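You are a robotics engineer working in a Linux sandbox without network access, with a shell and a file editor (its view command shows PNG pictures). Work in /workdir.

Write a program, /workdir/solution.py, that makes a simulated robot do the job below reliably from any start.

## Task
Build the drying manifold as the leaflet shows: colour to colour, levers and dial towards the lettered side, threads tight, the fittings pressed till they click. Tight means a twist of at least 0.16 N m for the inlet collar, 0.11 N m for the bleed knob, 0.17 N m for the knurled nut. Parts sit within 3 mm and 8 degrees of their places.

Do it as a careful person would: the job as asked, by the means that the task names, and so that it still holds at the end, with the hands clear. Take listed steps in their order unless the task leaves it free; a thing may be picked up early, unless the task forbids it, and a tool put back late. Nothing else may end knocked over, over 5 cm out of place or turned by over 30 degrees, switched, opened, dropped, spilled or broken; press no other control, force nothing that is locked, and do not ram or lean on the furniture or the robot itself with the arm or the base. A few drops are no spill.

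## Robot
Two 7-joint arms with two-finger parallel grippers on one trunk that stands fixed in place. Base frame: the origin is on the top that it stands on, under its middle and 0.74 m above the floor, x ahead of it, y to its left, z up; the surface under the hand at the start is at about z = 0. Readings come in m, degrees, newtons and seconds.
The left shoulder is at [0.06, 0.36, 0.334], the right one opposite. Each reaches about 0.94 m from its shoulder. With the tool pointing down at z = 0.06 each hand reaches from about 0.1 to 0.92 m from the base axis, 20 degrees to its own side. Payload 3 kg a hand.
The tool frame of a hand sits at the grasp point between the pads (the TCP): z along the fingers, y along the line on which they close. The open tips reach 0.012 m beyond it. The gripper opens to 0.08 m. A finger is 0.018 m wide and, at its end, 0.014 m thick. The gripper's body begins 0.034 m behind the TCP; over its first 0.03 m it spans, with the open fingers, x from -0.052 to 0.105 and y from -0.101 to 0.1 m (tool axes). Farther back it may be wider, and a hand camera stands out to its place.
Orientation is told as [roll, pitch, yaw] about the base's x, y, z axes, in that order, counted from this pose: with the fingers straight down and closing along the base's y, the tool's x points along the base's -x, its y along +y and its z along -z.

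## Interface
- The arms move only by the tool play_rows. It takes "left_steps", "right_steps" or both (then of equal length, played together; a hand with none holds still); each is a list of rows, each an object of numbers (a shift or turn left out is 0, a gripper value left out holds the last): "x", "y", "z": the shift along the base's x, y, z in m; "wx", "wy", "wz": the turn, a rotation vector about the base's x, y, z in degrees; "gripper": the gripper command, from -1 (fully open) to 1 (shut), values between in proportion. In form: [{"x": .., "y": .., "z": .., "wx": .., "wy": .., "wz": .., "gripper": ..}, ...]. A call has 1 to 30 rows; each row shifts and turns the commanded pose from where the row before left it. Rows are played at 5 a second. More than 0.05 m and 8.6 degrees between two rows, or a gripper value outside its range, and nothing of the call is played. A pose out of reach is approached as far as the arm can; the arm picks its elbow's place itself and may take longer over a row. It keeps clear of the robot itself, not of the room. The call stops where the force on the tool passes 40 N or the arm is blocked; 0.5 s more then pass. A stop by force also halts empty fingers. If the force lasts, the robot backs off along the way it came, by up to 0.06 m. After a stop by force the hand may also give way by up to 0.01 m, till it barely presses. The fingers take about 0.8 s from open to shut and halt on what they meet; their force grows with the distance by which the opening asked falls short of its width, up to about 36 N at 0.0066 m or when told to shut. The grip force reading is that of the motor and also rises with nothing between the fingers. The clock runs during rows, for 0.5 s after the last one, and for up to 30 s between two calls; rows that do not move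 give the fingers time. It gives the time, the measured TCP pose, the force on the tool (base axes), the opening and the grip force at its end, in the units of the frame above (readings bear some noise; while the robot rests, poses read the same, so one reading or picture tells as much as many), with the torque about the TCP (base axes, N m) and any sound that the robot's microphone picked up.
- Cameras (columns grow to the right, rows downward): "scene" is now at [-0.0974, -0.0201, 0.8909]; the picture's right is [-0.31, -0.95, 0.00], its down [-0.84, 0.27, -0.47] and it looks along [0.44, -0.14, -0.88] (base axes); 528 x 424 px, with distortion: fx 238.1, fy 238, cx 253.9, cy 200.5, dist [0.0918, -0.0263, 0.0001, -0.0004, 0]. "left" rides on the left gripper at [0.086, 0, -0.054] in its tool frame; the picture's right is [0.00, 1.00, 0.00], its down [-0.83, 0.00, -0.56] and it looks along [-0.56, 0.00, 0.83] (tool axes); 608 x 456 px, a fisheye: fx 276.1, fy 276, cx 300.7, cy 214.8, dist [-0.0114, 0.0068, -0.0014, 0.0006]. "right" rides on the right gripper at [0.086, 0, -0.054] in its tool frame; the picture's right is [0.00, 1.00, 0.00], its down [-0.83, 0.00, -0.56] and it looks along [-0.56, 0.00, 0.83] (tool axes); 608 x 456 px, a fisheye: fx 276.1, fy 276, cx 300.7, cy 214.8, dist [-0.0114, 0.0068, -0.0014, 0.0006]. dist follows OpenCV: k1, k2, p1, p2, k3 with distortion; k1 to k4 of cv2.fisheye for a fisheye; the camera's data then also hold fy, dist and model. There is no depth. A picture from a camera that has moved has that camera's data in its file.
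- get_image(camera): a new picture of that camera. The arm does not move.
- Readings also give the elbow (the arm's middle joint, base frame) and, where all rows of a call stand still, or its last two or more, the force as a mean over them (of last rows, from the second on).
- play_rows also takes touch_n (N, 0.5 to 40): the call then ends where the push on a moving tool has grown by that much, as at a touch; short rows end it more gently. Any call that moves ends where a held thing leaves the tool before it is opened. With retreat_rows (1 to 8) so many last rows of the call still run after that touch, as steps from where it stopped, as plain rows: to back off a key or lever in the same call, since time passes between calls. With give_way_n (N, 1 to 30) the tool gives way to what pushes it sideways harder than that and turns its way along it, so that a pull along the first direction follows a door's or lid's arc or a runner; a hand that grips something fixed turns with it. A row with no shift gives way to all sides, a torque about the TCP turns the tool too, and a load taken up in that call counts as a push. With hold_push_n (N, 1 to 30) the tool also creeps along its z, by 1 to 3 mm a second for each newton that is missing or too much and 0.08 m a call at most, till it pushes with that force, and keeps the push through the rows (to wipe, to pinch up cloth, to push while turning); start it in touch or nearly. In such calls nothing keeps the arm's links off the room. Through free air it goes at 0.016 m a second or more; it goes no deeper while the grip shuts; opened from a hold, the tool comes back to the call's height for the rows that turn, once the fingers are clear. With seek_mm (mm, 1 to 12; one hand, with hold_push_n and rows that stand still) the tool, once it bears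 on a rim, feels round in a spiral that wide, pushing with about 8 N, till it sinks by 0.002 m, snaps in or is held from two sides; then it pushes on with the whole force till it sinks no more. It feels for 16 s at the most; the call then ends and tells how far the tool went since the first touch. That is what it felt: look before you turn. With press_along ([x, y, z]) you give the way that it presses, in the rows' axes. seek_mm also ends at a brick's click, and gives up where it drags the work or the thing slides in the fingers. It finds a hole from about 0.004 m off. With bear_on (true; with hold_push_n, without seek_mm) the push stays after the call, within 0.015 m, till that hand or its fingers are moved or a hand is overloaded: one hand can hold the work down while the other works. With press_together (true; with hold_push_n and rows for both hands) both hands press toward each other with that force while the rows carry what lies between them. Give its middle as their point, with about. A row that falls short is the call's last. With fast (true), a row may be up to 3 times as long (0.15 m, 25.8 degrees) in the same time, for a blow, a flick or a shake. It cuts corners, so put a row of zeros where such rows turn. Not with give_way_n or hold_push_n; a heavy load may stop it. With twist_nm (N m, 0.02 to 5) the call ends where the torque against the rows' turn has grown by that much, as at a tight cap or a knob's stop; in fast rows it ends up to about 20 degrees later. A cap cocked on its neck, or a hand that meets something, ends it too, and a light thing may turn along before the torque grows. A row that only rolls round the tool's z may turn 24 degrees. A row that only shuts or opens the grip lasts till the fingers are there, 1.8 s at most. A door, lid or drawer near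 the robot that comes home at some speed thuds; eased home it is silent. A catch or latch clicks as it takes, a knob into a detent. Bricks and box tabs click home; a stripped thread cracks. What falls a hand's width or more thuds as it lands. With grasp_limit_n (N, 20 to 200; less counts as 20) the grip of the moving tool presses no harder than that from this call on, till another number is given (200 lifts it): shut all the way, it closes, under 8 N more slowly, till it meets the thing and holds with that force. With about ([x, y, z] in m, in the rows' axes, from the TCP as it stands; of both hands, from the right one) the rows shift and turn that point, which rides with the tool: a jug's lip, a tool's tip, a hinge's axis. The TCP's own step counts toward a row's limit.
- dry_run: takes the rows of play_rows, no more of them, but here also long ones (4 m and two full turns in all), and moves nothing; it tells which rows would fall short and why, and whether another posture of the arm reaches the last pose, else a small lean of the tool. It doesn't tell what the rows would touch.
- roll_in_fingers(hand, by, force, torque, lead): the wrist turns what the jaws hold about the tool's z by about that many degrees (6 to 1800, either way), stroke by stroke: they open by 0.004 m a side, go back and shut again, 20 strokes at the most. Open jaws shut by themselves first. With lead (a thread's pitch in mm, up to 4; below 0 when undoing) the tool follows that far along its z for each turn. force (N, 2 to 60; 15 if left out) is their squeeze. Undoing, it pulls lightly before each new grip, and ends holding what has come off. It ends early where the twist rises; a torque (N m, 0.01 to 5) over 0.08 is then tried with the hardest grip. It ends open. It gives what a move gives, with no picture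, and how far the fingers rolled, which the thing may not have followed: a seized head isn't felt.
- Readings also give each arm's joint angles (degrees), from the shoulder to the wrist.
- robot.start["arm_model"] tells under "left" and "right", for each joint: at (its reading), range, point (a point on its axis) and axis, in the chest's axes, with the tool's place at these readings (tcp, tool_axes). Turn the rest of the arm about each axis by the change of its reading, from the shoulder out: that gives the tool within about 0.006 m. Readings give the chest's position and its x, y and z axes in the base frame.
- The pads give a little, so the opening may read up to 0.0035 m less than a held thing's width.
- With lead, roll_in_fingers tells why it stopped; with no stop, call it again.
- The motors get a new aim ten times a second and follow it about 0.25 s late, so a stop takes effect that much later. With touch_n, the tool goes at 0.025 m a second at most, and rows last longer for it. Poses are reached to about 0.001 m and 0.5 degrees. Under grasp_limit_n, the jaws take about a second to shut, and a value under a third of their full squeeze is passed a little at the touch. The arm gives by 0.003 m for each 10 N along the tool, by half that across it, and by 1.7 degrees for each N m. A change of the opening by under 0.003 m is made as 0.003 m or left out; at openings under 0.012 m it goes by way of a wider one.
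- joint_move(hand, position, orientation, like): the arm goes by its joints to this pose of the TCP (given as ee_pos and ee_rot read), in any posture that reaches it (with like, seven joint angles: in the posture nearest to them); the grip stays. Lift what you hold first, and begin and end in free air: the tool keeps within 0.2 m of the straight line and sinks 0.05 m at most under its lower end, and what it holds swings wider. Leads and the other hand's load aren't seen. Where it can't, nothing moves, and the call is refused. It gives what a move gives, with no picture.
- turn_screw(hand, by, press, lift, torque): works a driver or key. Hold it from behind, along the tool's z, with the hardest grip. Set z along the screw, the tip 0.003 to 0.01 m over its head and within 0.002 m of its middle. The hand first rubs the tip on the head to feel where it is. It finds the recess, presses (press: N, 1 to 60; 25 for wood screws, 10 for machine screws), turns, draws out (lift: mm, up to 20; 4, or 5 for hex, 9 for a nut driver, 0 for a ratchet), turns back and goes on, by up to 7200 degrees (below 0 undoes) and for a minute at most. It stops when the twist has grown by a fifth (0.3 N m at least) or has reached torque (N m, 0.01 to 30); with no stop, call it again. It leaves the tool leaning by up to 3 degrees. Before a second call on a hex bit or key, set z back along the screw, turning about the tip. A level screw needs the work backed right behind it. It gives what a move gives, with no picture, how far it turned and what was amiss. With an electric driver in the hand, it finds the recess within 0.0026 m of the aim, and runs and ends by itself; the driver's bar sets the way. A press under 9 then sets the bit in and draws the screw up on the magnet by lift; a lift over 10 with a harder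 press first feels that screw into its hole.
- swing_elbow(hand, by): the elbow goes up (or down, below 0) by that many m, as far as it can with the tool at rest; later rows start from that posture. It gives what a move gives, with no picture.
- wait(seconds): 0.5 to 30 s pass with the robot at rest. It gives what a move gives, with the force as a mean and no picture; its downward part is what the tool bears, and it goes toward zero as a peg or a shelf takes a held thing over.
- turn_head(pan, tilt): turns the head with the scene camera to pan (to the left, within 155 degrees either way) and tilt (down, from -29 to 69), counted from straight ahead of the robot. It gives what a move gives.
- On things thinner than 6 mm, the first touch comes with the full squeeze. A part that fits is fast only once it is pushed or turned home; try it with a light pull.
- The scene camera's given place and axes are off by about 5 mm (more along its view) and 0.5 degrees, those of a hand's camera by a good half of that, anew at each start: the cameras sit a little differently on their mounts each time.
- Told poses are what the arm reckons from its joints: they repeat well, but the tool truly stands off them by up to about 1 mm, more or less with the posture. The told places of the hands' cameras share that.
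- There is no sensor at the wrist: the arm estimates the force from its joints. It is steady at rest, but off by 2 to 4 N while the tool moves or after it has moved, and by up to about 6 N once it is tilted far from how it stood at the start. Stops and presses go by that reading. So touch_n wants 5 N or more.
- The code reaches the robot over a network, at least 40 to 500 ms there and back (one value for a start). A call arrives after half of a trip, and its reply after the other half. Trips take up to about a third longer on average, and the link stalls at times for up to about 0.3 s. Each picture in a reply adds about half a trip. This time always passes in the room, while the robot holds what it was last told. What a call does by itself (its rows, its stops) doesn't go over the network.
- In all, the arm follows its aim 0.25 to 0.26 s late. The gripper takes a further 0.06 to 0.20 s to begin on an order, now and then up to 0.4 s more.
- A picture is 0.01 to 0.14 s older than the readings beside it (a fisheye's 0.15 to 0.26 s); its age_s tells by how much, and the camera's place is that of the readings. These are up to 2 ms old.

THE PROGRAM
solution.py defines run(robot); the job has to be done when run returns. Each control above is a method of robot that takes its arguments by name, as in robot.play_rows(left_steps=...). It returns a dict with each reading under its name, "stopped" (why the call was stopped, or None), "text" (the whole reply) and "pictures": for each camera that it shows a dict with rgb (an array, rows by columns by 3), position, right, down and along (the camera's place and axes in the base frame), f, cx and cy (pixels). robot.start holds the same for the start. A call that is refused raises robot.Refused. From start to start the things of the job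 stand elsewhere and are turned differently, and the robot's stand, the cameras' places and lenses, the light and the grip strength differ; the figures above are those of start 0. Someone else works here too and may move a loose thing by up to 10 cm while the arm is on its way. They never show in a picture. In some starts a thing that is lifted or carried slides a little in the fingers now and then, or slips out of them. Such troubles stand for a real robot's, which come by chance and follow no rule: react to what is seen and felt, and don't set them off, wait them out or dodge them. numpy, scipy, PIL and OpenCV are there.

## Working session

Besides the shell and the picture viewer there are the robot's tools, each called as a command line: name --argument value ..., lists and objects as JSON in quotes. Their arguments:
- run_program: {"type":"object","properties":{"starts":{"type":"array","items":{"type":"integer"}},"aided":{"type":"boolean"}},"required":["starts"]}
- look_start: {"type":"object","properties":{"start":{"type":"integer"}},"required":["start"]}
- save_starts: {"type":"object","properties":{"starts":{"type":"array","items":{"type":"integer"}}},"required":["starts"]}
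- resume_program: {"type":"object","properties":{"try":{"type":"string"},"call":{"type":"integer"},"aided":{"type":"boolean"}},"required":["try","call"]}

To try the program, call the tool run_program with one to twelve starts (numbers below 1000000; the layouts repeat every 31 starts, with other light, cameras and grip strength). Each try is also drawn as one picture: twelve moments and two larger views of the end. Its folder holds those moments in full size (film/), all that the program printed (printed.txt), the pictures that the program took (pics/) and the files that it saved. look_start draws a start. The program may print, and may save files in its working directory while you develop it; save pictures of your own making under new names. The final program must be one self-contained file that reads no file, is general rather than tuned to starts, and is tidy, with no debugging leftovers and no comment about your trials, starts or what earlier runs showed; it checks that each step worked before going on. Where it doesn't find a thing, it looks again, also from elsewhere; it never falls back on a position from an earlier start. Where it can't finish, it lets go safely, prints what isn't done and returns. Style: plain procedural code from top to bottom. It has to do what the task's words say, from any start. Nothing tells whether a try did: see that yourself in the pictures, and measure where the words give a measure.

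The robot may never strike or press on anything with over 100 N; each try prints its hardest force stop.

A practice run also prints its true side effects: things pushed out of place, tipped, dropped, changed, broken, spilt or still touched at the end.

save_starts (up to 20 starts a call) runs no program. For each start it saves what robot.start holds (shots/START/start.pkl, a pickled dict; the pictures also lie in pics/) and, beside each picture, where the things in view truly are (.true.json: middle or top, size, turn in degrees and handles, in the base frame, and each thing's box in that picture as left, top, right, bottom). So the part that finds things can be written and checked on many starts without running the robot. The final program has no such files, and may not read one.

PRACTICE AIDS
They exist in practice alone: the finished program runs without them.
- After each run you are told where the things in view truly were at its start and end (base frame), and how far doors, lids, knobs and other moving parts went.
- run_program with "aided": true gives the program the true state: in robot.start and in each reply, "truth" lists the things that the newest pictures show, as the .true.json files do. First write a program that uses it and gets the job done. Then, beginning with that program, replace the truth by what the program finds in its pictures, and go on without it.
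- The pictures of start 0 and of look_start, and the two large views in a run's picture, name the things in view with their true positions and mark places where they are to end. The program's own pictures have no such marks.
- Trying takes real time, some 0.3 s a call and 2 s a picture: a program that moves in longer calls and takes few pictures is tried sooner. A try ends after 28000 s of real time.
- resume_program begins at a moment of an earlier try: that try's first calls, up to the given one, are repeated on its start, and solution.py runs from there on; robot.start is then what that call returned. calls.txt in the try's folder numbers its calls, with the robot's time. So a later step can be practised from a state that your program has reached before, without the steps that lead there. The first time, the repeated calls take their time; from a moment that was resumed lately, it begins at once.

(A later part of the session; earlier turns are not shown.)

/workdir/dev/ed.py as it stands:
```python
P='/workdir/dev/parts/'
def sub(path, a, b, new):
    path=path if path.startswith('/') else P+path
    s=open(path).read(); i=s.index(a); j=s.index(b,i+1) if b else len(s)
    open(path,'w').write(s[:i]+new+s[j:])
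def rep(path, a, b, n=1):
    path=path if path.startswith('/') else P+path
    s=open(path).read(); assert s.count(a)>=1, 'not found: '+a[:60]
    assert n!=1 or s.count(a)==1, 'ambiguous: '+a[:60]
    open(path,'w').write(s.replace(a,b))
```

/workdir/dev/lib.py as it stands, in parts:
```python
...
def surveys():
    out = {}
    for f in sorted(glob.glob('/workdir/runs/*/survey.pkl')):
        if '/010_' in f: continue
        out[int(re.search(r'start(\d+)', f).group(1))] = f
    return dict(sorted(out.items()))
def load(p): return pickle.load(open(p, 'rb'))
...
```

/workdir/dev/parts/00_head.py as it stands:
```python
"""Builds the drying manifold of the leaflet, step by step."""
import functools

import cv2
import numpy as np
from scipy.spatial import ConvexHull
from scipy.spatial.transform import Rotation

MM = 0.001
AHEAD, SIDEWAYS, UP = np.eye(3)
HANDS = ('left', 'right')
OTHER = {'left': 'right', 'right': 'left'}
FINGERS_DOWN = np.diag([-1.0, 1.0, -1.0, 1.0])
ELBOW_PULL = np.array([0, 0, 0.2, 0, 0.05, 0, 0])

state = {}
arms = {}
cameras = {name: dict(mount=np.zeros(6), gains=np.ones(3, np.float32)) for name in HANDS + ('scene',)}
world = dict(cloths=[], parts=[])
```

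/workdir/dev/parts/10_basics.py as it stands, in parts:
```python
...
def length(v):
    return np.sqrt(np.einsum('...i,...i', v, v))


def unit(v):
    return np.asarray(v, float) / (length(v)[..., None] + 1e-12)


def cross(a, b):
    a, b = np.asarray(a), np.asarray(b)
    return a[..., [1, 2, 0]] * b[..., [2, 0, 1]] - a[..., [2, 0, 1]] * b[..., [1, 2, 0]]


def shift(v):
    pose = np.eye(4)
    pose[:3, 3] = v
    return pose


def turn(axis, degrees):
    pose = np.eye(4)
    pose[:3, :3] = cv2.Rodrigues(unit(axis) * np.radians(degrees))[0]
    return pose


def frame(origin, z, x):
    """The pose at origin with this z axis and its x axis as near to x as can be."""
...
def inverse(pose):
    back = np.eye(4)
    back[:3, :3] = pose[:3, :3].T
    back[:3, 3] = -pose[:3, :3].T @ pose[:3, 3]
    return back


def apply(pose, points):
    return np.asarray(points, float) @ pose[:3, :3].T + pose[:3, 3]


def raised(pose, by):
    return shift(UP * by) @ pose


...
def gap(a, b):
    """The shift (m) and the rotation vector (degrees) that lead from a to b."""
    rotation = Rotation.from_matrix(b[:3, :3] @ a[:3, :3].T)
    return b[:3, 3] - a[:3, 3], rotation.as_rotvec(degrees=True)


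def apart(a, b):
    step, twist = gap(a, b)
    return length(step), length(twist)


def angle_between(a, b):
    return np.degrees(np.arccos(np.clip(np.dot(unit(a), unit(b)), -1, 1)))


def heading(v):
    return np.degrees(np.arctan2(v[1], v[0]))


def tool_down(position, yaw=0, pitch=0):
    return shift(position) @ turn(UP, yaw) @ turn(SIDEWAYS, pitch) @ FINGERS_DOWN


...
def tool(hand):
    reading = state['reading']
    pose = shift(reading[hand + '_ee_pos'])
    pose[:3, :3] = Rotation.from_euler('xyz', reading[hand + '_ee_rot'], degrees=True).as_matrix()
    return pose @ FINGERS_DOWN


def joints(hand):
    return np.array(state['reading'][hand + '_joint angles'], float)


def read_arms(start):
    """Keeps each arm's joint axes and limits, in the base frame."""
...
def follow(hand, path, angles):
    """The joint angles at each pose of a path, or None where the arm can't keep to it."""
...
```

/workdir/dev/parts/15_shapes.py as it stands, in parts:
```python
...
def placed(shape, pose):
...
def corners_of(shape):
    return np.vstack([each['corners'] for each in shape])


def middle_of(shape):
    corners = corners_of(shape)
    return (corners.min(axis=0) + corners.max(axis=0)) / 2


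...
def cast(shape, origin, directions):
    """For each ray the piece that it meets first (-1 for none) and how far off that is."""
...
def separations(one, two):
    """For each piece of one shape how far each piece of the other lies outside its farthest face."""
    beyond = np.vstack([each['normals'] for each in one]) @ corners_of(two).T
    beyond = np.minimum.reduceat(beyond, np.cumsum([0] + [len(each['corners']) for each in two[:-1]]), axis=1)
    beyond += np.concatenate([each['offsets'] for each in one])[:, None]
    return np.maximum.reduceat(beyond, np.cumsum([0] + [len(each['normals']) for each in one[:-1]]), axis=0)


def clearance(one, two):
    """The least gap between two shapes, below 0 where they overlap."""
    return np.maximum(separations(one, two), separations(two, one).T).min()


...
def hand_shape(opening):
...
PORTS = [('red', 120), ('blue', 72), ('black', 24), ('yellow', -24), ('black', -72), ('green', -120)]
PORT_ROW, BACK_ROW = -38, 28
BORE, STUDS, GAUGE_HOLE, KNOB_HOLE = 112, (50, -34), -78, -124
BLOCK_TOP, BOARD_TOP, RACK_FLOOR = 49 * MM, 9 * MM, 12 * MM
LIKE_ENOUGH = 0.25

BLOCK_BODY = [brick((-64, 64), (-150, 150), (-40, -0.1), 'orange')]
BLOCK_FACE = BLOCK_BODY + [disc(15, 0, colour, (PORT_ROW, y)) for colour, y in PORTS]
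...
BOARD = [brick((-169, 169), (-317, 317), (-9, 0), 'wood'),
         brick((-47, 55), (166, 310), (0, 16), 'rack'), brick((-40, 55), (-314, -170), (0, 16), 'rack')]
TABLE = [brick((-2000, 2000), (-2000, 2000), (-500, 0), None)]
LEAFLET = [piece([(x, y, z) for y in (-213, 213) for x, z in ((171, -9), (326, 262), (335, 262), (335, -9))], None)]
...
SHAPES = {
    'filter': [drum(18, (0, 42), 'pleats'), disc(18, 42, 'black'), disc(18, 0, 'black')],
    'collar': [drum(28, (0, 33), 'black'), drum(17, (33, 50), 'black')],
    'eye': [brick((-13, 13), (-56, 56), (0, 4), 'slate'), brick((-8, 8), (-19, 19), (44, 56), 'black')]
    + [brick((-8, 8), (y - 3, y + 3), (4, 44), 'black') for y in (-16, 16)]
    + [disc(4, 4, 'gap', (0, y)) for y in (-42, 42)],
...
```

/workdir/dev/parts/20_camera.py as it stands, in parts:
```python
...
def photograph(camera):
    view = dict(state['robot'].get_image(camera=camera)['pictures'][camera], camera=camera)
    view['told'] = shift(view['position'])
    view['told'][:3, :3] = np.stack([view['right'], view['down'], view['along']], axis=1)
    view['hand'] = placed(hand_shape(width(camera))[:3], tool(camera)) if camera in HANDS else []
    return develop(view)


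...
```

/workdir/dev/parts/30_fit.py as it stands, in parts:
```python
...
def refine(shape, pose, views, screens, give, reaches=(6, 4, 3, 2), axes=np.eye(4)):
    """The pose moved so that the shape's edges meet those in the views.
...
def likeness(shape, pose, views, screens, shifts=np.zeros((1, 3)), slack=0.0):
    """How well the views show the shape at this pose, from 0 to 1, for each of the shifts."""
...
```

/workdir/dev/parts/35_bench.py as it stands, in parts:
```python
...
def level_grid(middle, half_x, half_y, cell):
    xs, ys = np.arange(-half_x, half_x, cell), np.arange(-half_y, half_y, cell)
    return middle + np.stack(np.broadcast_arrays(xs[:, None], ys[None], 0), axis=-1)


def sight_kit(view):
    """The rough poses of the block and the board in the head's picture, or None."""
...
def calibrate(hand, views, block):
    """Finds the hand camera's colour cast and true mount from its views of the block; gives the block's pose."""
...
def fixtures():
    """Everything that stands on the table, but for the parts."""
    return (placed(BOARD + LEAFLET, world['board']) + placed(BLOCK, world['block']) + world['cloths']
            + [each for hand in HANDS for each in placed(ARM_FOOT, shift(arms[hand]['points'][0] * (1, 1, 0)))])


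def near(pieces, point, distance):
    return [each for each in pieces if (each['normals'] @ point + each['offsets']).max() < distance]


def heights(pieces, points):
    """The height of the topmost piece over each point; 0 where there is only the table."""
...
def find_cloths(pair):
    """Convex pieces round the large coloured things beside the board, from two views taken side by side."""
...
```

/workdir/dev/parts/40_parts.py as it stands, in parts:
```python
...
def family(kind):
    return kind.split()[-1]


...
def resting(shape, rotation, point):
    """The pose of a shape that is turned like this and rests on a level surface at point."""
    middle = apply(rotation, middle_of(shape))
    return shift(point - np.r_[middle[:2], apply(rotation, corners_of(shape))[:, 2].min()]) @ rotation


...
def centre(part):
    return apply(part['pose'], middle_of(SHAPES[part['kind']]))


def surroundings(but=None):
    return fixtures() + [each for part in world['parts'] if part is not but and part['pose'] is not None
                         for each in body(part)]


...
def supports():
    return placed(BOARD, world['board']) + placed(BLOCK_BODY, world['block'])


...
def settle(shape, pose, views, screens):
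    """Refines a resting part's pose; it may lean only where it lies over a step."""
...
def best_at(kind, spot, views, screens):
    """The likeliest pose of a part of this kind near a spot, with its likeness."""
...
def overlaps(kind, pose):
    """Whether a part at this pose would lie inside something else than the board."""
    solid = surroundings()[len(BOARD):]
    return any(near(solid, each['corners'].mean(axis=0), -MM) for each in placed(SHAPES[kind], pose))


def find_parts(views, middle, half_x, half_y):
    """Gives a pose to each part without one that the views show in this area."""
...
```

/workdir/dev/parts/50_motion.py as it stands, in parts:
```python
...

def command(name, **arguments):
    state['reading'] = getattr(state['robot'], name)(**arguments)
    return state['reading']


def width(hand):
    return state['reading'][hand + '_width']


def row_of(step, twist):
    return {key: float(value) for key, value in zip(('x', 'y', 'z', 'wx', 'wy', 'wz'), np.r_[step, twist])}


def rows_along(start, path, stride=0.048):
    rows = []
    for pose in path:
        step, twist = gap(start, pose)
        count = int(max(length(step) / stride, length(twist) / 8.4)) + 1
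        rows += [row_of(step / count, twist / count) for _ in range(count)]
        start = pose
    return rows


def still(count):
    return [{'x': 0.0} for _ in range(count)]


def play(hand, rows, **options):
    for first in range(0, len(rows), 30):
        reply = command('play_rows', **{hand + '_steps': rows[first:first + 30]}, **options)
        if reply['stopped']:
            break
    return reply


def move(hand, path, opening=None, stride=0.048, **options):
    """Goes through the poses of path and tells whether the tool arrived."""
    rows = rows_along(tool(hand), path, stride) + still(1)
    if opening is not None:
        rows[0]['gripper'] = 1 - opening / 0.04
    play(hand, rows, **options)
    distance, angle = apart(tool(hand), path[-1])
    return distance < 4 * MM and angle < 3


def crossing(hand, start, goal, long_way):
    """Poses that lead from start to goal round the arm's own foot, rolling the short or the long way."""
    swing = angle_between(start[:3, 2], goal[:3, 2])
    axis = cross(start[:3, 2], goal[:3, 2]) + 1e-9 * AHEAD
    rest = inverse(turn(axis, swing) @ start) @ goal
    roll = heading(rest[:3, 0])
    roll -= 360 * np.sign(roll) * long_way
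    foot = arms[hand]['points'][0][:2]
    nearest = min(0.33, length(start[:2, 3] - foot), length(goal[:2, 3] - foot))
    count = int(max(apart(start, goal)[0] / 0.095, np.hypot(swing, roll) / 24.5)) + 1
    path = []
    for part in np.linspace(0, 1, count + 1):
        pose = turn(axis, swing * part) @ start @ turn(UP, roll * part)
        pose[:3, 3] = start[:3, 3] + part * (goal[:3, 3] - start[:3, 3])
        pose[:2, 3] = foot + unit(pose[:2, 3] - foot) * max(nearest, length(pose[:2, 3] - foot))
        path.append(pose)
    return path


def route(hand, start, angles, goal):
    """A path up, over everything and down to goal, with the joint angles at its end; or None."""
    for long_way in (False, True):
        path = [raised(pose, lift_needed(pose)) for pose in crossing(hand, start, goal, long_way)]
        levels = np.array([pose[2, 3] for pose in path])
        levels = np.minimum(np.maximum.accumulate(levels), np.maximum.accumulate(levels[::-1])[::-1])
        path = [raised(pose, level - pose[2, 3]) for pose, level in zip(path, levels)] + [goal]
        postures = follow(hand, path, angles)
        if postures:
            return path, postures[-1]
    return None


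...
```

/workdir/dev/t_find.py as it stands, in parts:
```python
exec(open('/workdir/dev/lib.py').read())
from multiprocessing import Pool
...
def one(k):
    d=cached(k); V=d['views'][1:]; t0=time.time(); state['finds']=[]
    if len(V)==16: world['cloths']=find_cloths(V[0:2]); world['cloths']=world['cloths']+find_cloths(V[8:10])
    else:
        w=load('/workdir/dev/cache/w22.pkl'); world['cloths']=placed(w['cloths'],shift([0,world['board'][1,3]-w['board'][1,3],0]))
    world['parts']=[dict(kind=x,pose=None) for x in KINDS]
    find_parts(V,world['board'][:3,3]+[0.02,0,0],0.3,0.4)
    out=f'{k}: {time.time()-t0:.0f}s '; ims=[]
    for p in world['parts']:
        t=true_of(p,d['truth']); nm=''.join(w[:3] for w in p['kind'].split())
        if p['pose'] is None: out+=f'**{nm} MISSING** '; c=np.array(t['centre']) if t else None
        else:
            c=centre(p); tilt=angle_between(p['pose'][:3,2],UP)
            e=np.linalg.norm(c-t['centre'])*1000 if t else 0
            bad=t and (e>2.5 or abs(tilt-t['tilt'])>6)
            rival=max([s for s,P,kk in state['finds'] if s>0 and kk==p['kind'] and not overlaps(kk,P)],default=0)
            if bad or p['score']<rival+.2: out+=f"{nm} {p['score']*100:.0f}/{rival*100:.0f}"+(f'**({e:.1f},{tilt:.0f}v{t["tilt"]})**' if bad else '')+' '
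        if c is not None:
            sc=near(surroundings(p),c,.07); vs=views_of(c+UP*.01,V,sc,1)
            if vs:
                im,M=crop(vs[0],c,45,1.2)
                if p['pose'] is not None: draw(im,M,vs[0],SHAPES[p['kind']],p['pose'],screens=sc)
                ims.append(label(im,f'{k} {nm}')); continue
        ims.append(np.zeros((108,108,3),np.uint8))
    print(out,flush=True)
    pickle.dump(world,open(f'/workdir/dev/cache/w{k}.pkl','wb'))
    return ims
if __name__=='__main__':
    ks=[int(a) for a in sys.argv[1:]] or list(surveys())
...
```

```bash
cd /workdir; python - <<'E'
exec(open('dev/ed.py').read())
sub('50_motion.py','def move(','def crossing','''def move(hand, path, opening=None, **options):
    """Goes through the poses of path and tells whether the tool arrived."""
    rows = rows_along(tool(hand), path) + still(2)
    if opening is not None:
        rows[0]['gripper'] = 1 - opening / 0.04
    play(hand, rows, **options)
    distance, angle = apart(tool(hand), path[-1])
    return distance < 4 * MM and angle < 3


def jaws(hand, opening):
    play(hand, [{'gripper': 1 - opening / 0.04}] + still(1))


def backed(pose, by):
    return pose @ shift(-UP * by)


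def held_by(hand):
    return next((part for part in world['parts'] if part['hand'] == hand), None)


def lift_needed(shape, pose):
    """How far a shape that rides on the tool has to be raised from this pose to pass over everything."""
    lift = max(0, CRUISE - apply(pose, corners_of(shape))[:, 2].min())
    while 'board' in world and clearance(placed(shape, raised(pose, lift)), placed(LEAFLET, world['board'])) < 0.015:
        lift += 0.02
    return lift


''')
sub('50_motion.py','def route(',None,'''def route(hand, goal, onward=()):
    """A path up, over everything and down to goal from which the arm can go on through more poses; or None."""
    part = held_by(hand)
    shape = hand_shape(0.08) + (placed(SHAPES[part['kind']], part['hold']) if part else [])
    low, high = arms[hand]['limits']
    for long_way in (False, True):
        path = crossing(hand, tool(hand), goal, long_way)
        lifts = np.array([lift_needed(shape, pose) for pose in path])
        levels = lifts + [pose[2, 3] for pose in path]
        levels = np.minimum(np.maximum.accumulate(levels), np.maximum.accumulate(levels[::-1])[::-1])
        path = [raised(pose, level - pose[2, 3]) for pose, level in zip(path, levels)] + [goal]
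        postures = follow(hand, path + list(onward), joints(hand))
        if postures and np.minimum(postures[-1] - low, high - postures[-1]).min() > 4:
            return path
    return None


def allowed(hand, path):
    """Whether the robot itself finds a path in reach."""
    rows = [row_of(*gap(a, b)) for a, b in zip([tool(hand)] + path, path)]
    return 'every row is in reach' in state['robot'].dry_run(**{hand + '_steps': rows})


def travel(hand, goal, opening=None, onward=()):
    """Takes the tool over everything to goal, feeling its way down at the end."""
    path = route(hand, goal, onward)
    require(path, 'out of reach')
    if goal[2, 3] > CRUISE + 0.04:
        require(move(hand, path, opening), 'stopped on the way')
    else:
        require(move(hand, path[:-1], opening) and move(hand, path[-1:], touch_n=8), 'stopped on the way')


def park(hand):
    side = 1 if hand == 'left' else -1
    spot = tool_down([0.33, 0.68 * side, 0.33], 30 * side)
    if apart(tool(hand), spot)[0] > 0.01:
        travel(hand, spot)
''')
rep('50_motion.py',"def rows_along(start, path, stride=0.048):","def rows_along(start, path):")
rep('50_motion.py',"length(step) / stride","length(step) / 0.048")
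rep('50_motion.py','''def command(''','''CRUISE = 0.135


class Setback(Exception):
    """A step didn't work."""


def require(condition, trouble):
    if not condition:
        raise Setback(trouble)


def command(''')
E
cat > dev/parts/55_look.py <<'E'


# ---------------------------------------------------------------- looking

CAMERA_AT = np.array([0.086, 0, -0.054])
CAMERA_ALONG = np.array([-0.56, 0, 0.83])


def strain(hand, point):
    """How far a point lies from the distance at which the arm works best."""
    return abs(length(point[:2] - arms[hand]['points'][0][:2]) - 0.48)


def look_from(hand, eye, yaw, pitch):
    """A view from as near to eye as the arm gets, or None."""
    pose = tool_down(eye, yaw, pitch) @ shift(-CAMERA_AT)
    inward = unit(np.r_[0.42, 0.25 if hand == 'left' else -0.25, pose[2, 3]] - pose[:3, 3])
    for step in np.arange(0, 0.15, 0.02):
        path = route(hand, shift(inward * step) @ pose)
        if path:
            move(hand, path, 0.08)
            return photograph(hand)
    return None


def look_at(point, count=2, first_yaw=0):
    """Close views of a point from sides that differ."""
    screens = [each for each in surroundings() if not near([each], point, 0.012)] + placed(BLOCK_BODY, world['block'])
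    ring = point + np.array([(0, 0, 0), (0.02, 0, 0), (-0.02, 0, 0), (0, 0.02, 0), (0, -0.02, 0)])
    options = []
    for hand, yaw, pitch, distance in itertools.product(HANDS, range(first_yaw, first_yaw + 360, 30), (-15, 0, 15, 30), (0.17, 0.21, 0.26)):
        pose = tool_down(point, yaw, pitch) @ shift(-CAMERA_AT - CAMERA_ALONG * distance)
        eye = apply(pose, CAMERA_AT)
        if lift_needed(hand_shape(0.08), pose) < 0.012:
            hidden = (cast(screens, eye, unit(ring - eye))[1] < length(ring - eye) - 5 * MM).sum()
            options.append((hidden + 20 * distance + abs(pitch - 5) / 20 + 6 * strain(hand, point), hand, pose, unit(eye - point)))
    views, sides = [], []
    for _, hand, pose, side in sorted(options, key=lambda option: option[0])[:150]:
        if len(views) < count and all(angle_between(side, other) > 40 for other in sides):
            path = route(hand, pose)
            if path and allowed(hand, path):
                park(OTHER[hand])
                move(hand, path, 0.08)
                views.append(photograph(hand))
                sides.append(side)
    return views


def seat_of(part):
    return world['block'] @ part['seat']


def sight_block(views, screens):
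    """Brings the poses of the block and of what is mounted on it up to date."""
    block = refine(BLOCK_FACE, world['block'], views, screens, (3 * MM, 3 * MM, 1e-6, 1e-3, 1e-3, 1.5), (8, 5, 3, 2.5))
    require(likeness(BLOCK_FACE, block, views, screens)[0] > 0.35, 'the block is not where it was')
    for part in world['parts']:
        if part['mounted']:
            part['pose'] = block @ inverse(world['block']) @ part['pose']
    world['block'] = block


# The survey's views: ahead and aside of the board's middle, height, yaw and pitch; the first two see the cloths.
SURVEY = [(0.14, 0.37, 0.28, 90, 25), (0.08, 0.37, 0.28, 90, 25), (0.07, 0.27, 0.24, 0, 20), (-0.08, 0.27, 0.24, 0, 34),
          (-0.085, 0.08, 0.24, 0, 34), (0.085, 0.08, 0.24, 0, 15), (0.05, 0.06, 0.21, 80, 15), (0.05, 0.13, 0.21, -90, 5)]


def sweep(hand, stations):
    """One hand's views over its half of the board."""
    side = 1 if hand == 'left' else -1
    park(OTHER[hand])
    views = [look_from(hand, world['board'][:3, 3] * (1, 1, 0) + (x, side * y, z), side * yaw, pitch)
             for x, y, z, yaw, pitch in stations]
    return [view for view in views if view]


def survey():
    """Finds the block, the board, the cloths and the parts, and calibrates the hands' cameras."""
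    for hand in HANDS:
        move(hand, [raised(tool(hand), max(0, 0.33 - tool(hand)[2, 3]))])
        park(hand)
    found = sight_kit(photograph('scene'))
    require(found, 'the block is not in sight')
    world['block'], world['board'] = found
    views = {hand: sweep(hand, SURVEY) for hand in HANDS}
    for hand in HANDS:
        world['block'] = calibrate(hand, views[hand], found[0])
    both = views['left'] + views['right']
    sight_block(both, [])
    world['board'] = refine(BOARD, world['board'], both, placed(BLOCK_BODY, world['block']),
                            (0.01, 0.01, 1e-6, 1e-3, 1e-3, 2), (16, 10, 6, 3))
    world['cloths'] = [each for hand in HANDS for each in find_cloths(views[hand][:2])]
    find_parts(both, world['board'][:3, 3] + 0.02 * AHEAD, 0.3, 0.4)


def confirm(part, views):
    """Fits a part anew where it is thought to be; it loses its pose if the views don't show it there."""
    spot = centre(part)
    screens = near(surroundings(part), spot, 0.09)
    known = settle(SHAPES[part['kind']], part['pose'], views, screens)
    score, pose = max((likeness(SHAPES[part['kind']], known, views, screens)[0], known),
                      best_at(part['kind'], spot, views, screens), key=lambda result: result[0])
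    part.update(pose=None, last=spot)
    if score > SURE and not overlaps(part['kind'], pose):
        part.update(pose=pose, score=score)


def locate(part):
    """Looks closely at a part; if it isn't where it was seen last, looks for it nearby and then everywhere."""
    for search_round in range(4):
        if part['pose'] is None and search_round < 2 and part['last'] is not None:
            views = look_at(part['last'], 3, 15 * search_round)
            find_parts(views, part['last'], 0.15, 0.15)
        if part['pose'] is None:
            views = [view for hand in HANDS for view in sweep(hand, SURVEY[2:])]
            find_parts(views, world['board'][:3, 3] + 0.02 * AHEAD, 0.36, 0.45)
        if part['pose'] is not None:
            confirm(part, look_at(centre(part)))
        if part['pose'] is not None:
            return
    raise Setback('not found')
E
cat > dev/parts/60_plan.py <<'E'


# ---------------------------------------------------------------- choosing grips

# How each part is taken near its top and near its foot: the level (mm) that the fingers may reach, and its width there.
GRIPS = {'filter': ((27, 36), (21, 36)), 'collar': ((35, 34), (21, 56)), 'eye': ((40, 16), (34, 38)),
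         'nut': ((10, 25), (5.5, 16)), 'knob': ((14, 26), (10, 7)), 'gauge': ((43, 18), (22, 14)),
         'stopper': ((15.5, 20), (11, 11.6)), 'valve': ((30, 20), (11, 11.6)), 'tail': ((28, 12), (21, 17))}
PAD = np.array([(x, 0, z) for x in (-9, 9) for z in (-6, 12)]) * MM
FLATS = {'valve': [AHEAD], 'gauge': [SIDEWAYS, -SIDEWAYS], 'eye': [SIDEWAYS, -SIDEWAYS]}
SPINS = {'valve': [0], 'gauge': [0], 'eye': [0, 180], 'nut': [90, -90]}


def grip_at(kind, end, rotation):
    """A grip near the top or the foot of a part, with the tool turned like this in the part's frame."""
    limit, across = np.array(GRIPS[family(kind)][end == 'foot']) * MM
    reach = apply(rotation, PAD)[:, 2]
    return dict(end=end, width=across, pose=raised(rotation, limit - (reach.max() if end == 'foot' else reach.min())))


def all_grips(part):
    """Every grip that suits a part's shape and comes from above."""
    shape, up = SHAPES[part['kind']], part['pose'][2, :3]
    level = heading(up) if part['kind'] not in ('eye', 'gauge') else 90 * round(heading(up) / 90)
    rolls = range(0, 360, 15) if abs(up[2]) > 0.7 else (level, level + 180)
    turns = [turn(UP, roll) @ turn(SIDEWAYS, lean) @ FINGERS_DOWN for roll in rolls for lean in range(-180, 180, 15)]
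    grips = [grip_at(part['kind'], end, each) for each in turns if each[:3, 2] @ up < -0.7 for end in ('top', 'foot')]
    if abs(up[2]) < 0.3:
        tall = np.ptp(corners_of(shape)[:, 2])
        grips += [dict(end='ends', width=tall, pose=raised(turn(UP, level + lean) @ frame(0 * UP, -AHEAD, side * SIDEWAYS), tall / 2))
                  for lean in range(-45, 46, 15) for side in (1, -1)]
    return [grip for grip in grips if abs(clearance(placed(hand_shape(grip['width']), grip['pose']), shape)) < 0.8 * MM]


def room_at(pose, opening, solid):
    """The room round the open hand at this pose and on its way there; below 0 where it would touch something."""
    shape = hand_shape(opening)
    if clearance(placed(shape, pose), solid) < 0.7 * MM:
        return -1
    return min(clearance(placed(shape, each), solid) for each in (raised(pose, 8 * MM), backed(pose, 0.025), backed(pose, 0.05)))


def fitted(grip, pose, solid):
    """The grip for a part at this pose, clear of the ground and opened as wide as there is room for; or None."""
    for slack in (14 * MM, 9 * MM, 5 * MM):
        opening = min(grip['width'] + slack, 0.08)
        tips = apply(pose @ grip['pose'], corners_of(hand_shape(opening)[:2]))
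        lift = max(0, (heights(supports(), tips) + 1.5 * MM - tips[:, 2]).max())
        goal = raised(pose @ grip['pose'], lift)
        room = room_at(goal, opening, solid) if lift < 8 * MM else -1
        if room > min(3 * MM, slack / 4):
            cost = (22 - min(room / MM, 8) - slack / MM) / 3 + angle_between(goal[:3, 2], -UP) / 12
            return dict(grip, pose=inverse(pose) @ goal, opening=opening, cost=cost)
    return None


def takings(part, suits):
    """The hands and grips that can take a part where it rests, the best first."""
    solid = near(surroundings(part), centre(part), 0.25) + TABLE
    grips = [fitted(grip, part['pose'], solid) for grip in all_grips(part) if suits(grip)]
    options = []
    for hand, grip in itertools.product(HANDS, filter(None, grips)):
        goal = part['pose'] @ grip['pose']
        failed = sum(other == hand and apart(goal, pose)[1] < 25 for other, pose in part['tried'])
        lever_hidden = family(part['kind']) == 'valve' and grip['pose'][0, 0] < 0
        cost = grip['cost'] + 8 * strain(hand, goal[:3, 3]) + 2 * failed + 3 * lever_hidden + goal[0, 0] / 4
        options.append((cost, hand, grip, goal))
    for _, hand, grip, goal in sorted(options, key=lambda option: option[0]):
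        path = route(hand, backed(goal, 0.05), [goal])
        if path and allowed(hand, path + [goal]):
            yield hand, grip


def squared(kind, hold):
    """A part's pose in the hand; a round part's x axis is laid along the tool's."""
    return hold if family(kind) in FLATS else frame(hold[:3, 3], hold[:3, 2], AHEAD)


def seating(hand, part, hold):
    """The best turn about its seat for a part held like this, or None."""
    solid = near(surroundings(part), seat_of(part)[:3, 3], 0.25)
    opening = (GRIPS[family(part['kind'])][0][1] + 9) * MM
    options = []
    for spin in SPINS.get(family(part['kind']), range(-180, 180, 15)):
        goal = seat_of(part) @ turn(UP, spin) @ inverse(squared(part['kind'], hold))
        room = room_at(goal, opening, solid)
        if room > MM:
            options.append((goal[0, 0] - min(room / MM, 10), spin, goal))
    return next((spin for _, spin, goal in sorted(options, key=lambda option: option[0])
                 if route(hand, raised(goal, 0.06), [goal])), None)


def meeting(giver, part, hold):
    """The giving hand's pose and the other hand's grip for handing a part over, or None."""
    kind, gives = part['kind'], inverse(hold)
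    solid = surroundings(part) + TABLE
    takes = [grip_at(kind, 'top', frame(0 * UP, -UP, x)) for x in FLATS.get(family(kind), [gives[:3, 1], -gives[:3, 1]])]
    takes = [grip for grip in takes if seating(OTHER[giver], part, inverse(grip['pose'])) is not None and clearance(
        placed(hand_shape(grip['width'] + 0.012), grip['pose']), placed(hand_shape(GRIPS[family(kind)][1][1] * MM), gives)) > MM]
    pair = frame(gives[:3, 3], gives[:3, 2] + UP, gives[:3, 2] - UP + 0.01 * gives[:3, 0])
    facing = frame(0 * UP, SIDEWAYS * (1 if giver == 'right' else -1), -UP)
    for roll, yaw, ahead, grip in itertools.product((0, 20, -20, 45, -45, 90, -90, 135, -135, 180), (0, 25, -25), (0.38, 0.46), takes):
        pose = shift([ahead, 0, 0.22]) @ turn(UP, yaw) @ turn(SIDEWAYS, roll) @ facing @ inverse(pair)
        give, take = pose @ gives, pose @ grip['pose']
        hands = placed(hand_shape(0.04), give) + placed(hand_shape(0.04), take)
        if (max(give[2, 2], take[2, 2]) < 0.1 and clearance(hands, solid) > 0.02 and route(giver, give, [backed(give, 0.06)])
                and route(OTHER[giver], backed(take, 0.12), [take])):
            return give, grip
    return None


def straight(grip):
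    return grip['end'] == 'top' and grip['pose'][2, 2] < -0.999


def by_foot(grip):
    return grip['end'] == 'foot' and grip['pose'][2, 2] > -0.01 and grip['pose'][2, 0] < 0.01


def plan(part):
    """The hand and grip with which a part gets to its seat, straight or by way of the other hand; or None."""
    for hand, grip in itertools.islice(takings(part, straight), 8):
        if seating(hand, part, inverse(grip['pose'])) is not None:
            return hand, grip
    for hand, grip in itertools.islice(takings(part, by_foot), 8):
        if meeting(hand, part, inverse(grip['pose'])):
            return hand, grip
    return None


def free_spots(part):
    """Level places within both arms' reach, the roomiest first."""
    grid = level_grid(np.array([0.32, 0, 0]), 0.24, 0.4, 5 * MM)
    grid[..., 2] = heights(surroundings(part), grid)
    flat = cv2.morphologyEx(np.float32(grid[..., 2]), cv2.MORPH_GRADIENT, np.ones((3, 3))) < MM
    room = 5 * MM * cv2.distanceTransform(np.uint8(flat & (grid[..., 2] < BOARD_TOP + MM)), cv2.DIST_L2, 5)
    worth = (np.minimum(room, 0.055) - 0.06 * length(grid - (0.27, 0, 0))) * (room > 0.02)
    spots = []
    for index in np.argsort(-worth.ravel())[:(worth > 0).sum()]:
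        spot = grid.reshape(-1, 3)[index]
        if len(spots) < 8 and all(length(spot - other) > 0.04 for other in spots):
            spots.append(spot)
    return spots


def laydown(hand, part, hold, rotation):
    """A pose, turned like rotation but for its yaw, where this hand can put a part down and it is easy to take again."""
    shape = SHAPES[part['kind']]
    solid = surroundings(part) + TABLE
    opening = min(np.ptp(apply(hold, corners_of(shape))[:, 1]) + 8 * MM, 0.08)
    fallback = None
    for spot, yaw in itertools.product(free_spots(part), (0, 45, -45, 90, -90, 135, -135, 180)):
        pose = resting(shape, turn(UP, yaw) @ rotation, spot)
        goal = pose @ inverse(hold)
        if (room_at(raised(goal, MM), opening, solid) > 3 * MM and clearance(placed(shape, raised(pose, 0.012)), solid) > 0.01
                and route(hand, raised(goal, 0.04), [goal])):
            before, part['pose'] = part['pose'], pose
            easy, part['pose'] = plan(part), before
            if easy:
                return pose
            fallback = pose if fallback is None else fallback
    return fallback
E
cat > dev/parts/70_work.py <<'E'


# ---------------------------------------------------------------- handling

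def gripping(hand, across):
    return -4 * MM < width(hand) - across < 2 * MM


def carry(hand, goal, onward=()):
    travel(hand, goal, None, onward)
    require(gripping(hand, held_by(hand)['width']), 'it left the fingers')


def pick(hand, part, grip):
    """Takes a resting part, after a last look from just above it, and lifts it."""
    shape, goal = SHAPES[part['kind']], part['pose'] @ grip['pose']
    part['tried'].append((hand, goal))
    park(OTHER[hand])
    travel(hand, backed(goal, 0.05), grip['opening'], [goal])
    views, screens = [photograph(hand)], near(surroundings(part), centre(part), 0.12)
    pose = refine(shape, part['pose'], views, screens, (2 * MM, 2 * MM, 1e-6, 1e-3, 1e-3, 3), (5, 3, 2))
    require(likeness(shape, pose, views, screens)[0] > 0.2, 'it is no longer there')
    goal = pose @ grip['pose']
    move(hand, [backed(goal, 0.035)], touch_n=6)
    require(move(hand, [goal], touch_n=6), 'the fingers met something')
    move(hand, [goal], touch_n=6)
    jaws(hand, 0)
    if not gripping(hand, grip['width']):
        jaws(hand, grip['opening'])
        raise Setback('the fingers did not close on it')
    hold = inverse(tool(hand)) @ pose
    hold[1, 3] = inverse(grip['pose'])[1, 3]
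    part.update(hand=hand, hold=hold, width=grip['width'], last=centre(part), rested=pose, pose=None)
    move(hand, [raised(tool(hand), 0.04)])
    require(gripping(hand, grip['width']), 'it left the fingers')


def release(hand, part):
    """Opens the fingers a little and draws the hand back."""
    pose = tool(hand) @ part['hold']
    jaws(hand, min(part['width'] + 9 * MM, 0.08))
    part.update(hand=None, pose=pose)
    move(hand, [backed(tool(hand), 0.05)])


def put_down(hand, part):
    rotation = shift(-part['rested'][:3, 3]) @ part['rested']
    pose = laydown(hand, part, part['hold'], rotation)
    require(pose is not None, 'no place to put it down')
    goal = pose @ inverse(part['hold'])
    carry(hand, raised(goal, 0.04), [goal])
    move(hand, [raised(goal, -MM)], touch_n=5)
    release(hand, part)


def relocate(part):
    """Moves a part that no hand can take to its seat from where it rests."""
    hand, grip = next(takings(part, lambda grip: True), (None, None))
    require(grip, 'no hand can get at it')
    pick(hand, part, grip)
    put_down(hand, part)


def regard(part, views, give):
    """Corrects the pose of a part in the fingers, which can slide and turn only between their faces."""
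    at = tool(part['hand'])
    pose = at @ part['hold']
    hands = [each for hand in HANDS for each in placed(hand_shape(width(hand)), tool(hand))[:2]]
    axes = frame(pose[:3, 3], pose[:3, 2], cross(at[:3, 1], pose[:3, 2]))
    pose = refine(SHAPES[part['kind']], pose, views, hands, give, (8, 6, 4, 3, 2), axes)
    part['hold'] = inverse(at) @ pose
    return likeness(SHAPES[part['kind']], pose, views, hands)[0]


def hand_over(part):
    """Passes a part that is held by its foot to the other hand, which takes it by its top."""
    giver, taker = part['hand'], OTHER[part['hand']]
    found = meeting(giver, part, part['hold'])
    require(found, 'the hands cannot meet')
    give, grip = found
    carry(giver, give, [backed(give, 0.06)])
    take = give @ part['hold'] @ grip['pose']
    travel(taker, backed(take, 0.12), grip['width'] + 0.012, [take])
    require(move(taker, [backed(take, 0.05)]), 'the hands cannot meet')
    regard(part, [photograph(taker), photograph(giver)], (3 * MM, MM, 3 * MM, 1, 6, 10))
    pose = tool(giver) @ part['hold']
    move(taker, [backed(pose @ grip['pose'], 0.03)])
    require(move(taker, [pose @ grip['pose']], touch_n=8), 'the hands cannot meet')
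    move(taker, [pose @ grip['pose']], touch_n=8)
    hold = inverse(tool(taker)) @ pose
    jaws(taker, 0)
    if not gripping(taker, grip['width']):
        jaws(taker, grip['width'] + 0.012)
        move(taker, [backed(take, 0.12)])
        raise Setback('the other hand did not close on it')
    jaws(giver, part['width'] + 0.012)
    hold[1, 3] = 0
    part.update(hand=taker, hold=hold, width=grip['width'], rested=np.eye(4))
    move(giver, [backed(tool(giver), 0.06)])
    park(giver)


# ---------------------------------------------------------------- mounting

# How far above its seat (mm) each part meets the rim, and how far where it rests once it has gone in.
ENTRIES = {'filter': (24, 0), 'collar': (26, 6), 'eye': (21, 0), 'nut': (17, 8), 'knob': (12, 9)}
PUSH_FIT = (13, 5)
# Each thread's pitch (mm) and the twist (N m) that it is given.
THREADS = {'collar': (2, 0.3), 'nut': (1, 0.3), 'knob': (1.4, 0.25)}


def rise(part):
    """How far the held part's foot is above its seat."""
    return (tool(part['hand']) @ part['hold'])[2, 3] - seat_of(part)[2, 3]


def enter(part):
    """Lowers the held part into its place, feeling for it where it lands on the rim."""
    hand, kind = part['hand'], part['kind']
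    rim, rest = np.array(ENTRIES.get(kind, PUSH_FIT)) * MM
    spin = seating(hand, part, part['hold'])
    require(spin is not None, 'its seat is out of reach')
    for reach in (4, 6, 8):
        part['hold'] = squared(kind, part['hold'])
        goal = seat_of(part) @ turn(UP, spin) @ inverse(part['hold'])
        carry(hand, raised(goal, 0.105 - seat_of(part)[2, 3]), [goal])
        views = [photograph(hand)]
        sight_block(views, surroundings()[len(fixtures()):] + placed(SHAPES[kind], tool(hand) @ part['hold']))
        regard(part, views, (0.3 * MM, 0.1 * MM, 0.5 * MM, 0.1, 0.5, 10))
        part['hold'] = squared(kind, part['hold'])
        goal = seat_of(part) @ turn(UP, spin) @ inverse(part['hold'])
        for height in (0.012, 0.005):
            move(hand, [raised(goal, rim + height)], touch_n=6)
        move(hand, [raised(goal, -2 * MM)], touch_n=6)
        if rise(part) > rest + 2 * MM or kind in THREADS:
            play(hand, still(10), hold_push_n=8, seek_mm=reach)
        if rise(part) < rest + 3 * MM:
            return
    raise Setback('it did not go in')


def screw(part):
    """Turns a threaded part till it is tight."""
    hand = part['hand']
    pitch, twist = THREADS[part['kind']]
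    for _ in range(60 if part['kind'] == 'nut' else 3):
        by = 60 if part['kind'] == 'nut' else 1800
        start = tool(hand)
        if command('roll_in_fingers', hand=hand, by=by, force=20, torque=twist, lead=pitch)['stopped']:
            return
        if part['kind'] == 'nut':
            move(hand, [shift(tool(hand)[:3, 3] - start[:3, 3]) @ start])
    raise Setback('it did not get tight')


def mount(part):
    locate(part)
    chosen = plan(part)
    if not chosen:
        relocate(part)
        locate(part)
        chosen = plan(part)
    require(chosen, 'no hand can get at it')
    pick(chosen[0], part, chosen[1])
    if not straight(chosen[1]):
        hand_over(part)
    enter(part)
    hand = part['hand']
    if part['kind'] in THREADS:
        screw(part)
    elif part['kind'] not in ENTRIES:
        play(hand, still(10), hold_push_n=28)
    release(hand, part)
    part.update(pose=seat_of(part), mounted=True)


def recover():
    """After a setback: puts down what a hand still holds and takes the hands away."""
    for hand in HANDS:
        part = held_by(hand)
        if part and not gripping(hand, part['width']):
            part.update(hand=None, last=tool(hand)[:3, 3] * (1, 1, 0) + UP * 0.02)
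    for hand in sorted(HANDS, key=lambda hand: held_by(hand) is not None):
        if held_by(hand):
            put_down(hand, held_by(hand))
        else:
            move(hand, [backed(tool(hand), 0.03)])
        park(hand)


def persist(name, action, *arguments):
    """Tries a step till it works, a few times at most, and tells whether it did."""
    for _ in range(4):
        try:
            action(*arguments)
            return True
        except (Setback, state['robot'].Refused) as trouble:
            print(f'{name}: {trouble}')
        try:
            recover()
        except (Setback, state['robot'].Refused) as trouble:
            print(f'{name}: {trouble}')
    return False


def kit():
    """The parts in the leaflet's order, each with its seat in the block's frame; x points to the lettered side."""
    steps = [('filter', BACK_ROW, BORE, -16), ('collar', BACK_ROW, BORE, 0), ('eye', BACK_ROW, np.mean(STUDS), 0)]
    steps += [('nut', BACK_ROW, y, 4) for y in STUDS]
    steps += [('knob', BACK_ROW, KNOB_HOLE, -12), ('gauge', BACK_ROW, GAUGE_HOLE, -13)]
    steps += [('stopper', PORT_ROW, y, -13) for colour, y in PORTS if colour == 'black']
    steps += [(f'{colour} {name}', PORT_ROW, y, z) for name, z in (('valve', -13), ('tail', 22))
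              for colour, y in PORTS if colour != 'black']
    return [dict(kind=kind, seat=shift(np.array(place) * MM) @ turn(UP, 180), pose=None, last=None, hand=None,
                 mounted=False, tried=[]) for kind, *place in steps]


def hemmed_in():
    """The parts that no hand could take once those before them are mounted."""
    poses, awkward = [part['pose'] for part in world['parts']], []
    for part in world['parts']:
        if part['pose'] is not None and not plan(part):
            awkward.append(part)
        part['pose'] = seat_of(part)
    for part, pose in zip(world['parts'], poses):
        part['pose'] = pose
    return awkward


def run(robot):
    state.update(robot=robot, reading=robot.start)
    read_arms(robot.start)
    world['parts'] = kit()
    if persist('survey', survey):
        for part in hemmed_in():
            persist(part['kind'], lambda: (locate(part), relocate(part)))
        for part in world['parts']:
            persist(part['kind'], mount, part)
    recover()
    print('Not done:', [part['kind'] for part in world['parts'] if not part['mounted']])
E
python - <<'E'
exec(open('/workdir/dev/ed.py').read())
rep('00_head.py','import functools\n','import functools\nimport itertools\n')
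rep('15_shapes.py','LIKE_ENOUGH = 0.25','LIKE_ENOUGH, SURE = 0.3, 0.45')
E
cat /tmp/find.log
```

```text
1: 40s col 69/0**(3.1,9v12)** 
0: 53s fil 41/38 redval 79/0**(0.9,84v90)** greval 66/0**(4.3,89v90)** 
2: 49s 
3: 45s 
```

```bash
cd /workdir; export OMP_NUM_THREADS=1 OPENBLAS_NUM_THREADS=1
cat > dev/t_plan.py <<'E'
exec(open('/workdir/dev/lib.py').read())
from multiprocessing import Pool
class Fake:
    Refused=KeyError
    def dry_run(self,**k): return {'every row is in reach':1}
def put(hand,pose):
    path=crossing(hand,tool(hand),pose,False); q=follow(hand,path,joints(hand))[-1]
    r=state['reading']; r[hand+'_ee_pos']=pose[:3,3]; r[hand+'_ee_rot']=Rotation.from_matrix((pose@inverse(FINGERS_DOWN))[:3,:3]).as_euler('xyz',degrees=True); r[hand+'_joint angles']=q
def setup(k):
    d=load(surveys()[k]); state.update(reading=d['start'],robot=Fake()); read_arms(d['start'])
    w=load(f'/workdir/dev/cache/w{k}.pkl'); world.update(w); world['parts']=kit()
    for p,o in zip(world['parts'],w['parts']): p['pose']=o['pose']
    for h,s in (('left',1),('right',-1)): put(h,tool_down([0.33,0.68*s,0.33],30*s))
def desc(p,c):
    g=c[1]; return f"{c[0][0]}{g['end'][0]}{angle_between((p['pose']@g['pose'])[:3,2],-UP):.0f}/{(g['opening']-g['width'])*1000:.0f}"
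def one(k):
    setup(k); t0=time.time(); out=f'{k}: '
    for p in hemmed_in():
        nm=''.join(w[:3] for w in p['kind'].split())
        c=next(takings(p,lambda g:True),None)
        if not c: out+=f'[{nm} {centre(p)} STUCK] '; continue
        out+=f'[{nm} {centre(p)} {desc(p,c)}'
        pose=laydown(c[0],p,inverse(c[1]['pose']),shift(-p['pose'][:3,3])@p['pose'])
        if pose is None: out+=' NOPLACE] '
        else: p['pose']=pose; out+=f' ->{centre(p)[:2]}] '
    for p in world['parts']:
        nm=''.join(w[:3] for w in p['kind'].split())
        if p['pose'] is not None:
            c=plan(p)
            if not c: out+=f'**{nm} NONE** '
            elif c[1]['opening']-c[1]['width']<.013 or angle_between((p['pose']@c[1]['pose'])[:3,2],-UP)>5: out+=f'{nm}:{desc(p,c)} '
        p['pose']=seat_of(p)
    print(out,f'{time.time()-t0:.0f}s',flush=True)
if __name__=='__main__':
    Pool(2).map(one,[int(a) for a in sys.argv[1:]] or list(surveys()),1)
E
timeout 550 python dev/t_plan.py 1 3; cat /tmp/find.log
```

```text
1: [sto [0.3  0.21 0.02] STUCK] [sto [0.44 0.21 0.02] STUCK] [redval [0.31 0.01 0.02] rf0/14 ->[0.27 0.02]] [greval [0.5  0.04 0.02] STUCK] [redtai [ 0.44 -0.18  0.02] STUCK] [blutai [ 0.34 -0.31  0.01] STUCK] col:lt9/14 **sto NONE** **sto NONE** **greval NONE** **redtai NONE** **blutai NONE**  11s
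3: [kno [ 0.34 -0.47  0.03] rt15/14 ->[ 0.24 -0.04]] [gau [ 0.49 -0.41  0.02] STUCK] [sto [0.56 0.06 0.01] STUCK] [redval [0.3  0.02 0.02] STUCK] [yelval [ 0.31 -0.23  0.02] STUCK] [greval [0.39 0.   0.04] lt0/14 ->[0.13 0.  ]] [blutai [ 0.47 -0.35  0.02] STUCK] [gretai [ 0.43 -0.41  0.02] STUCK] **gau NONE** **sto NONE** **redval NONE** **yelval NONE** **blutai NONE** **gretai NONE**  16s
1: 40s col 69/0**(3.1,9v12)** 
0: 53s fil 41/38 redval 79/0**(0.9,84v90)** greval 66/0**(4.3,89v90)** 
2: 49s 
3: 45s 
4: 57s nut 59/39 
5: 57s bluval 77/0**(7.7,90v90)** 
```

```bash
cd /workdir; export OMP_NUM_THREADS=1 OPENBLAS_NUM_THREADS=1; cat > /tmp/t4.py <<'E'
import sys; A=sys.argv[1:]; __name__='x'
exec(open('/workdir/dev/t_plan.py').read())
np.set_printoptions(precision=3)
setup(int(A[0]))
for i in A[1:]:
    p=world['parts'][int(i)]; print(p['kind'],centre(p),p['pose'][:3,2])
    solid=near(surroundings(p),centre(p),.25)+TABLE
    for g in all_grips(p):
        o=g['width']+.009; P=p['pose']@g['pose']
        tips=apply(P,corners_of(hand_shape(o)[:2])); lift=max(0,(heights(supports(),tips)+1.5*MM-tips[:,2]).max())
        H=placed(hand_shape(o),raised(P,lift)); S=np.maximum(separations(H,solid),separations(solid,H).T); a,b=np.unravel_index(S.argmin(),S.shape)
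        if angle_between(P[:3,2],-UP)<20: print(g['end'],round(angle_between(P[:3,2],-UP)),f'lift {lift*1000:.1f} clear {S.min()*1000:.1f} piece {a}',solid[b]['paint'],middle_of([solid[b]]),f'{room_at(raised(P,lift),o,solid)*1000:.1f}')
E
python /tmp/t4.py 1 7 14 | head -50
```

```text
stopper [0.296 0.212 0.019] [-0.81   0.587 -0.   ]
top 15 lift 16.8 clear -0.4 piece 0 rack [0.362 0.258 0.017] -1000.0
foot 15 lift 21.5 clear 1.5 piece 0 rack [0.362 0.258 0.017] 9.5
top 0 lift 19.6 clear 1.5 piece 0 rack [0.362 0.258 0.017] 9.5
foot 0 lift 19.6 clear 1.5 piece 0 rack [0.362 0.258 0.017] 9.5
top 15 lift 5.5 clear -14.5 piece 0 rack [0.362 0.258 0.017] -1000.0
foot 15 lift 21.5 clear 1.5 piece 0 rack [0.362 0.258 0.017] 9.5
top 15 lift 5.5 clear -14.5 piece 1 rack [0.362 0.258 0.017] -1000.0
foot 15 lift 21.5 clear 1.5 piece 1 rack [0.362 0.258 0.017] 9.5
top 0 lift 19.6 clear 1.5 piece 1 rack [0.362 0.258 0.017] 9.5
foot 0 lift 19.6 clear 1.5 piece 1 rack [0.362 0.258 0.017] 9.5
top 15 lift 16.8 clear -0.4 piece 1 rack [0.362 0.258 0.017] -1000.0
foot 15 lift 21.5 clear 1.5 piece 1 rack [0.362 0.258 0.017] 9.5
ends 15 lift 21.5 clear 1.5 piece 0 rack [0.362 0.258 0.017] 9.5
ends 15 lift 21.5 clear 1.5 piece 1 rack [0.362 0.258 0.017] 9.5
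ends 0 lift 19.6 clear 1.5 piece 0 rack [0.362 0.258 0.017] 9.5
ends 0 lift 19.6 clear 1.5 piece 1 rack [0.362 0.258 0.017] 9.5
ends 15 lift 21.5 clear 1.5 piece 0 rack [0.362 0.258 0.017] 9.5
ends 15 lift 21.5 clear 1.5 piece 1 rack [0.362 0.258 0.017] 9.5
blue tail [ 0.338 -0.309  0.008] [-0.999  0.044 -0.   ]
top 15 lift 27.3 clear -3.2 piece 0 rack [ 0.365 -0.222  0.017] -1000.0
foot 15 lift 32.0 clear 1.5 piece 0 rack [ 0.365 -0.222  0.017] 9.5
top 0 lift 30.1 clear 1.5 piece 0 rack [ 0.365 -0.222  0.017] 9.5
foot 0 lift 30.1 clear 1.5 piece 0 rack [ 0.365 -0.222  0.017] 9.5
top 15 lift 32.0 clear 1.5 piece 0 rack [ 0.365 -0.222  0.017] 9.5
foot 15 lift 32.0 clear 1.5 piece 0 rack [ 0.365 -0.222  0.017] 8.0
top 15 lift 32.0 clear 1.5 piece 1 rack [ 0.365 -0.222  0.017] 9.5
foot 15 lift 32.0 clear 1.5 piece 1 rack [ 0.365 -0.222  0.017] 9.5
top 0 lift 30.1 clear 1.5 piece 1 rack [ 0.365 -0.222  0.017] 9.5
foot 0 lift 30.1 clear 1.5 piece 1 rack [ 0.365 -0.222  0.017] 9.5
top 15 lift 27.3 clear -3.2 piece 1 rack [ 0.365 -0.222  0.017] -1000.0
foot 15 lift 32.0 clear 1.5 piece 1 rack [ 0.365 -0.222  0.017] 9.5
ends 15 lift 11.3 clear -0.7 piece 2 None [ 0.453 -0.396  0.043] -1000.0
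ends 15 lift 11.3 clear -0.7 piece 2 None [ 0.453 -0.396  0.043] -1000.0
ends 0 lift 5.1 clear -1.9 piece 2 face [ 0.421 -0.284  0.054] -1000.0
ends 0 lift 5.1 clear -1.9 piece 2 face [ 0.421 -0.284  0.054] -1000.0
ends 15 lift 7.0 clear -17.7 piece 2 face [ 0.421 -0.284  0.054] -1000.0
ends 15 lift 7.0 clear -17.7 piece 2 face [ 0.421 -0.284  0.054] -1000.0
```

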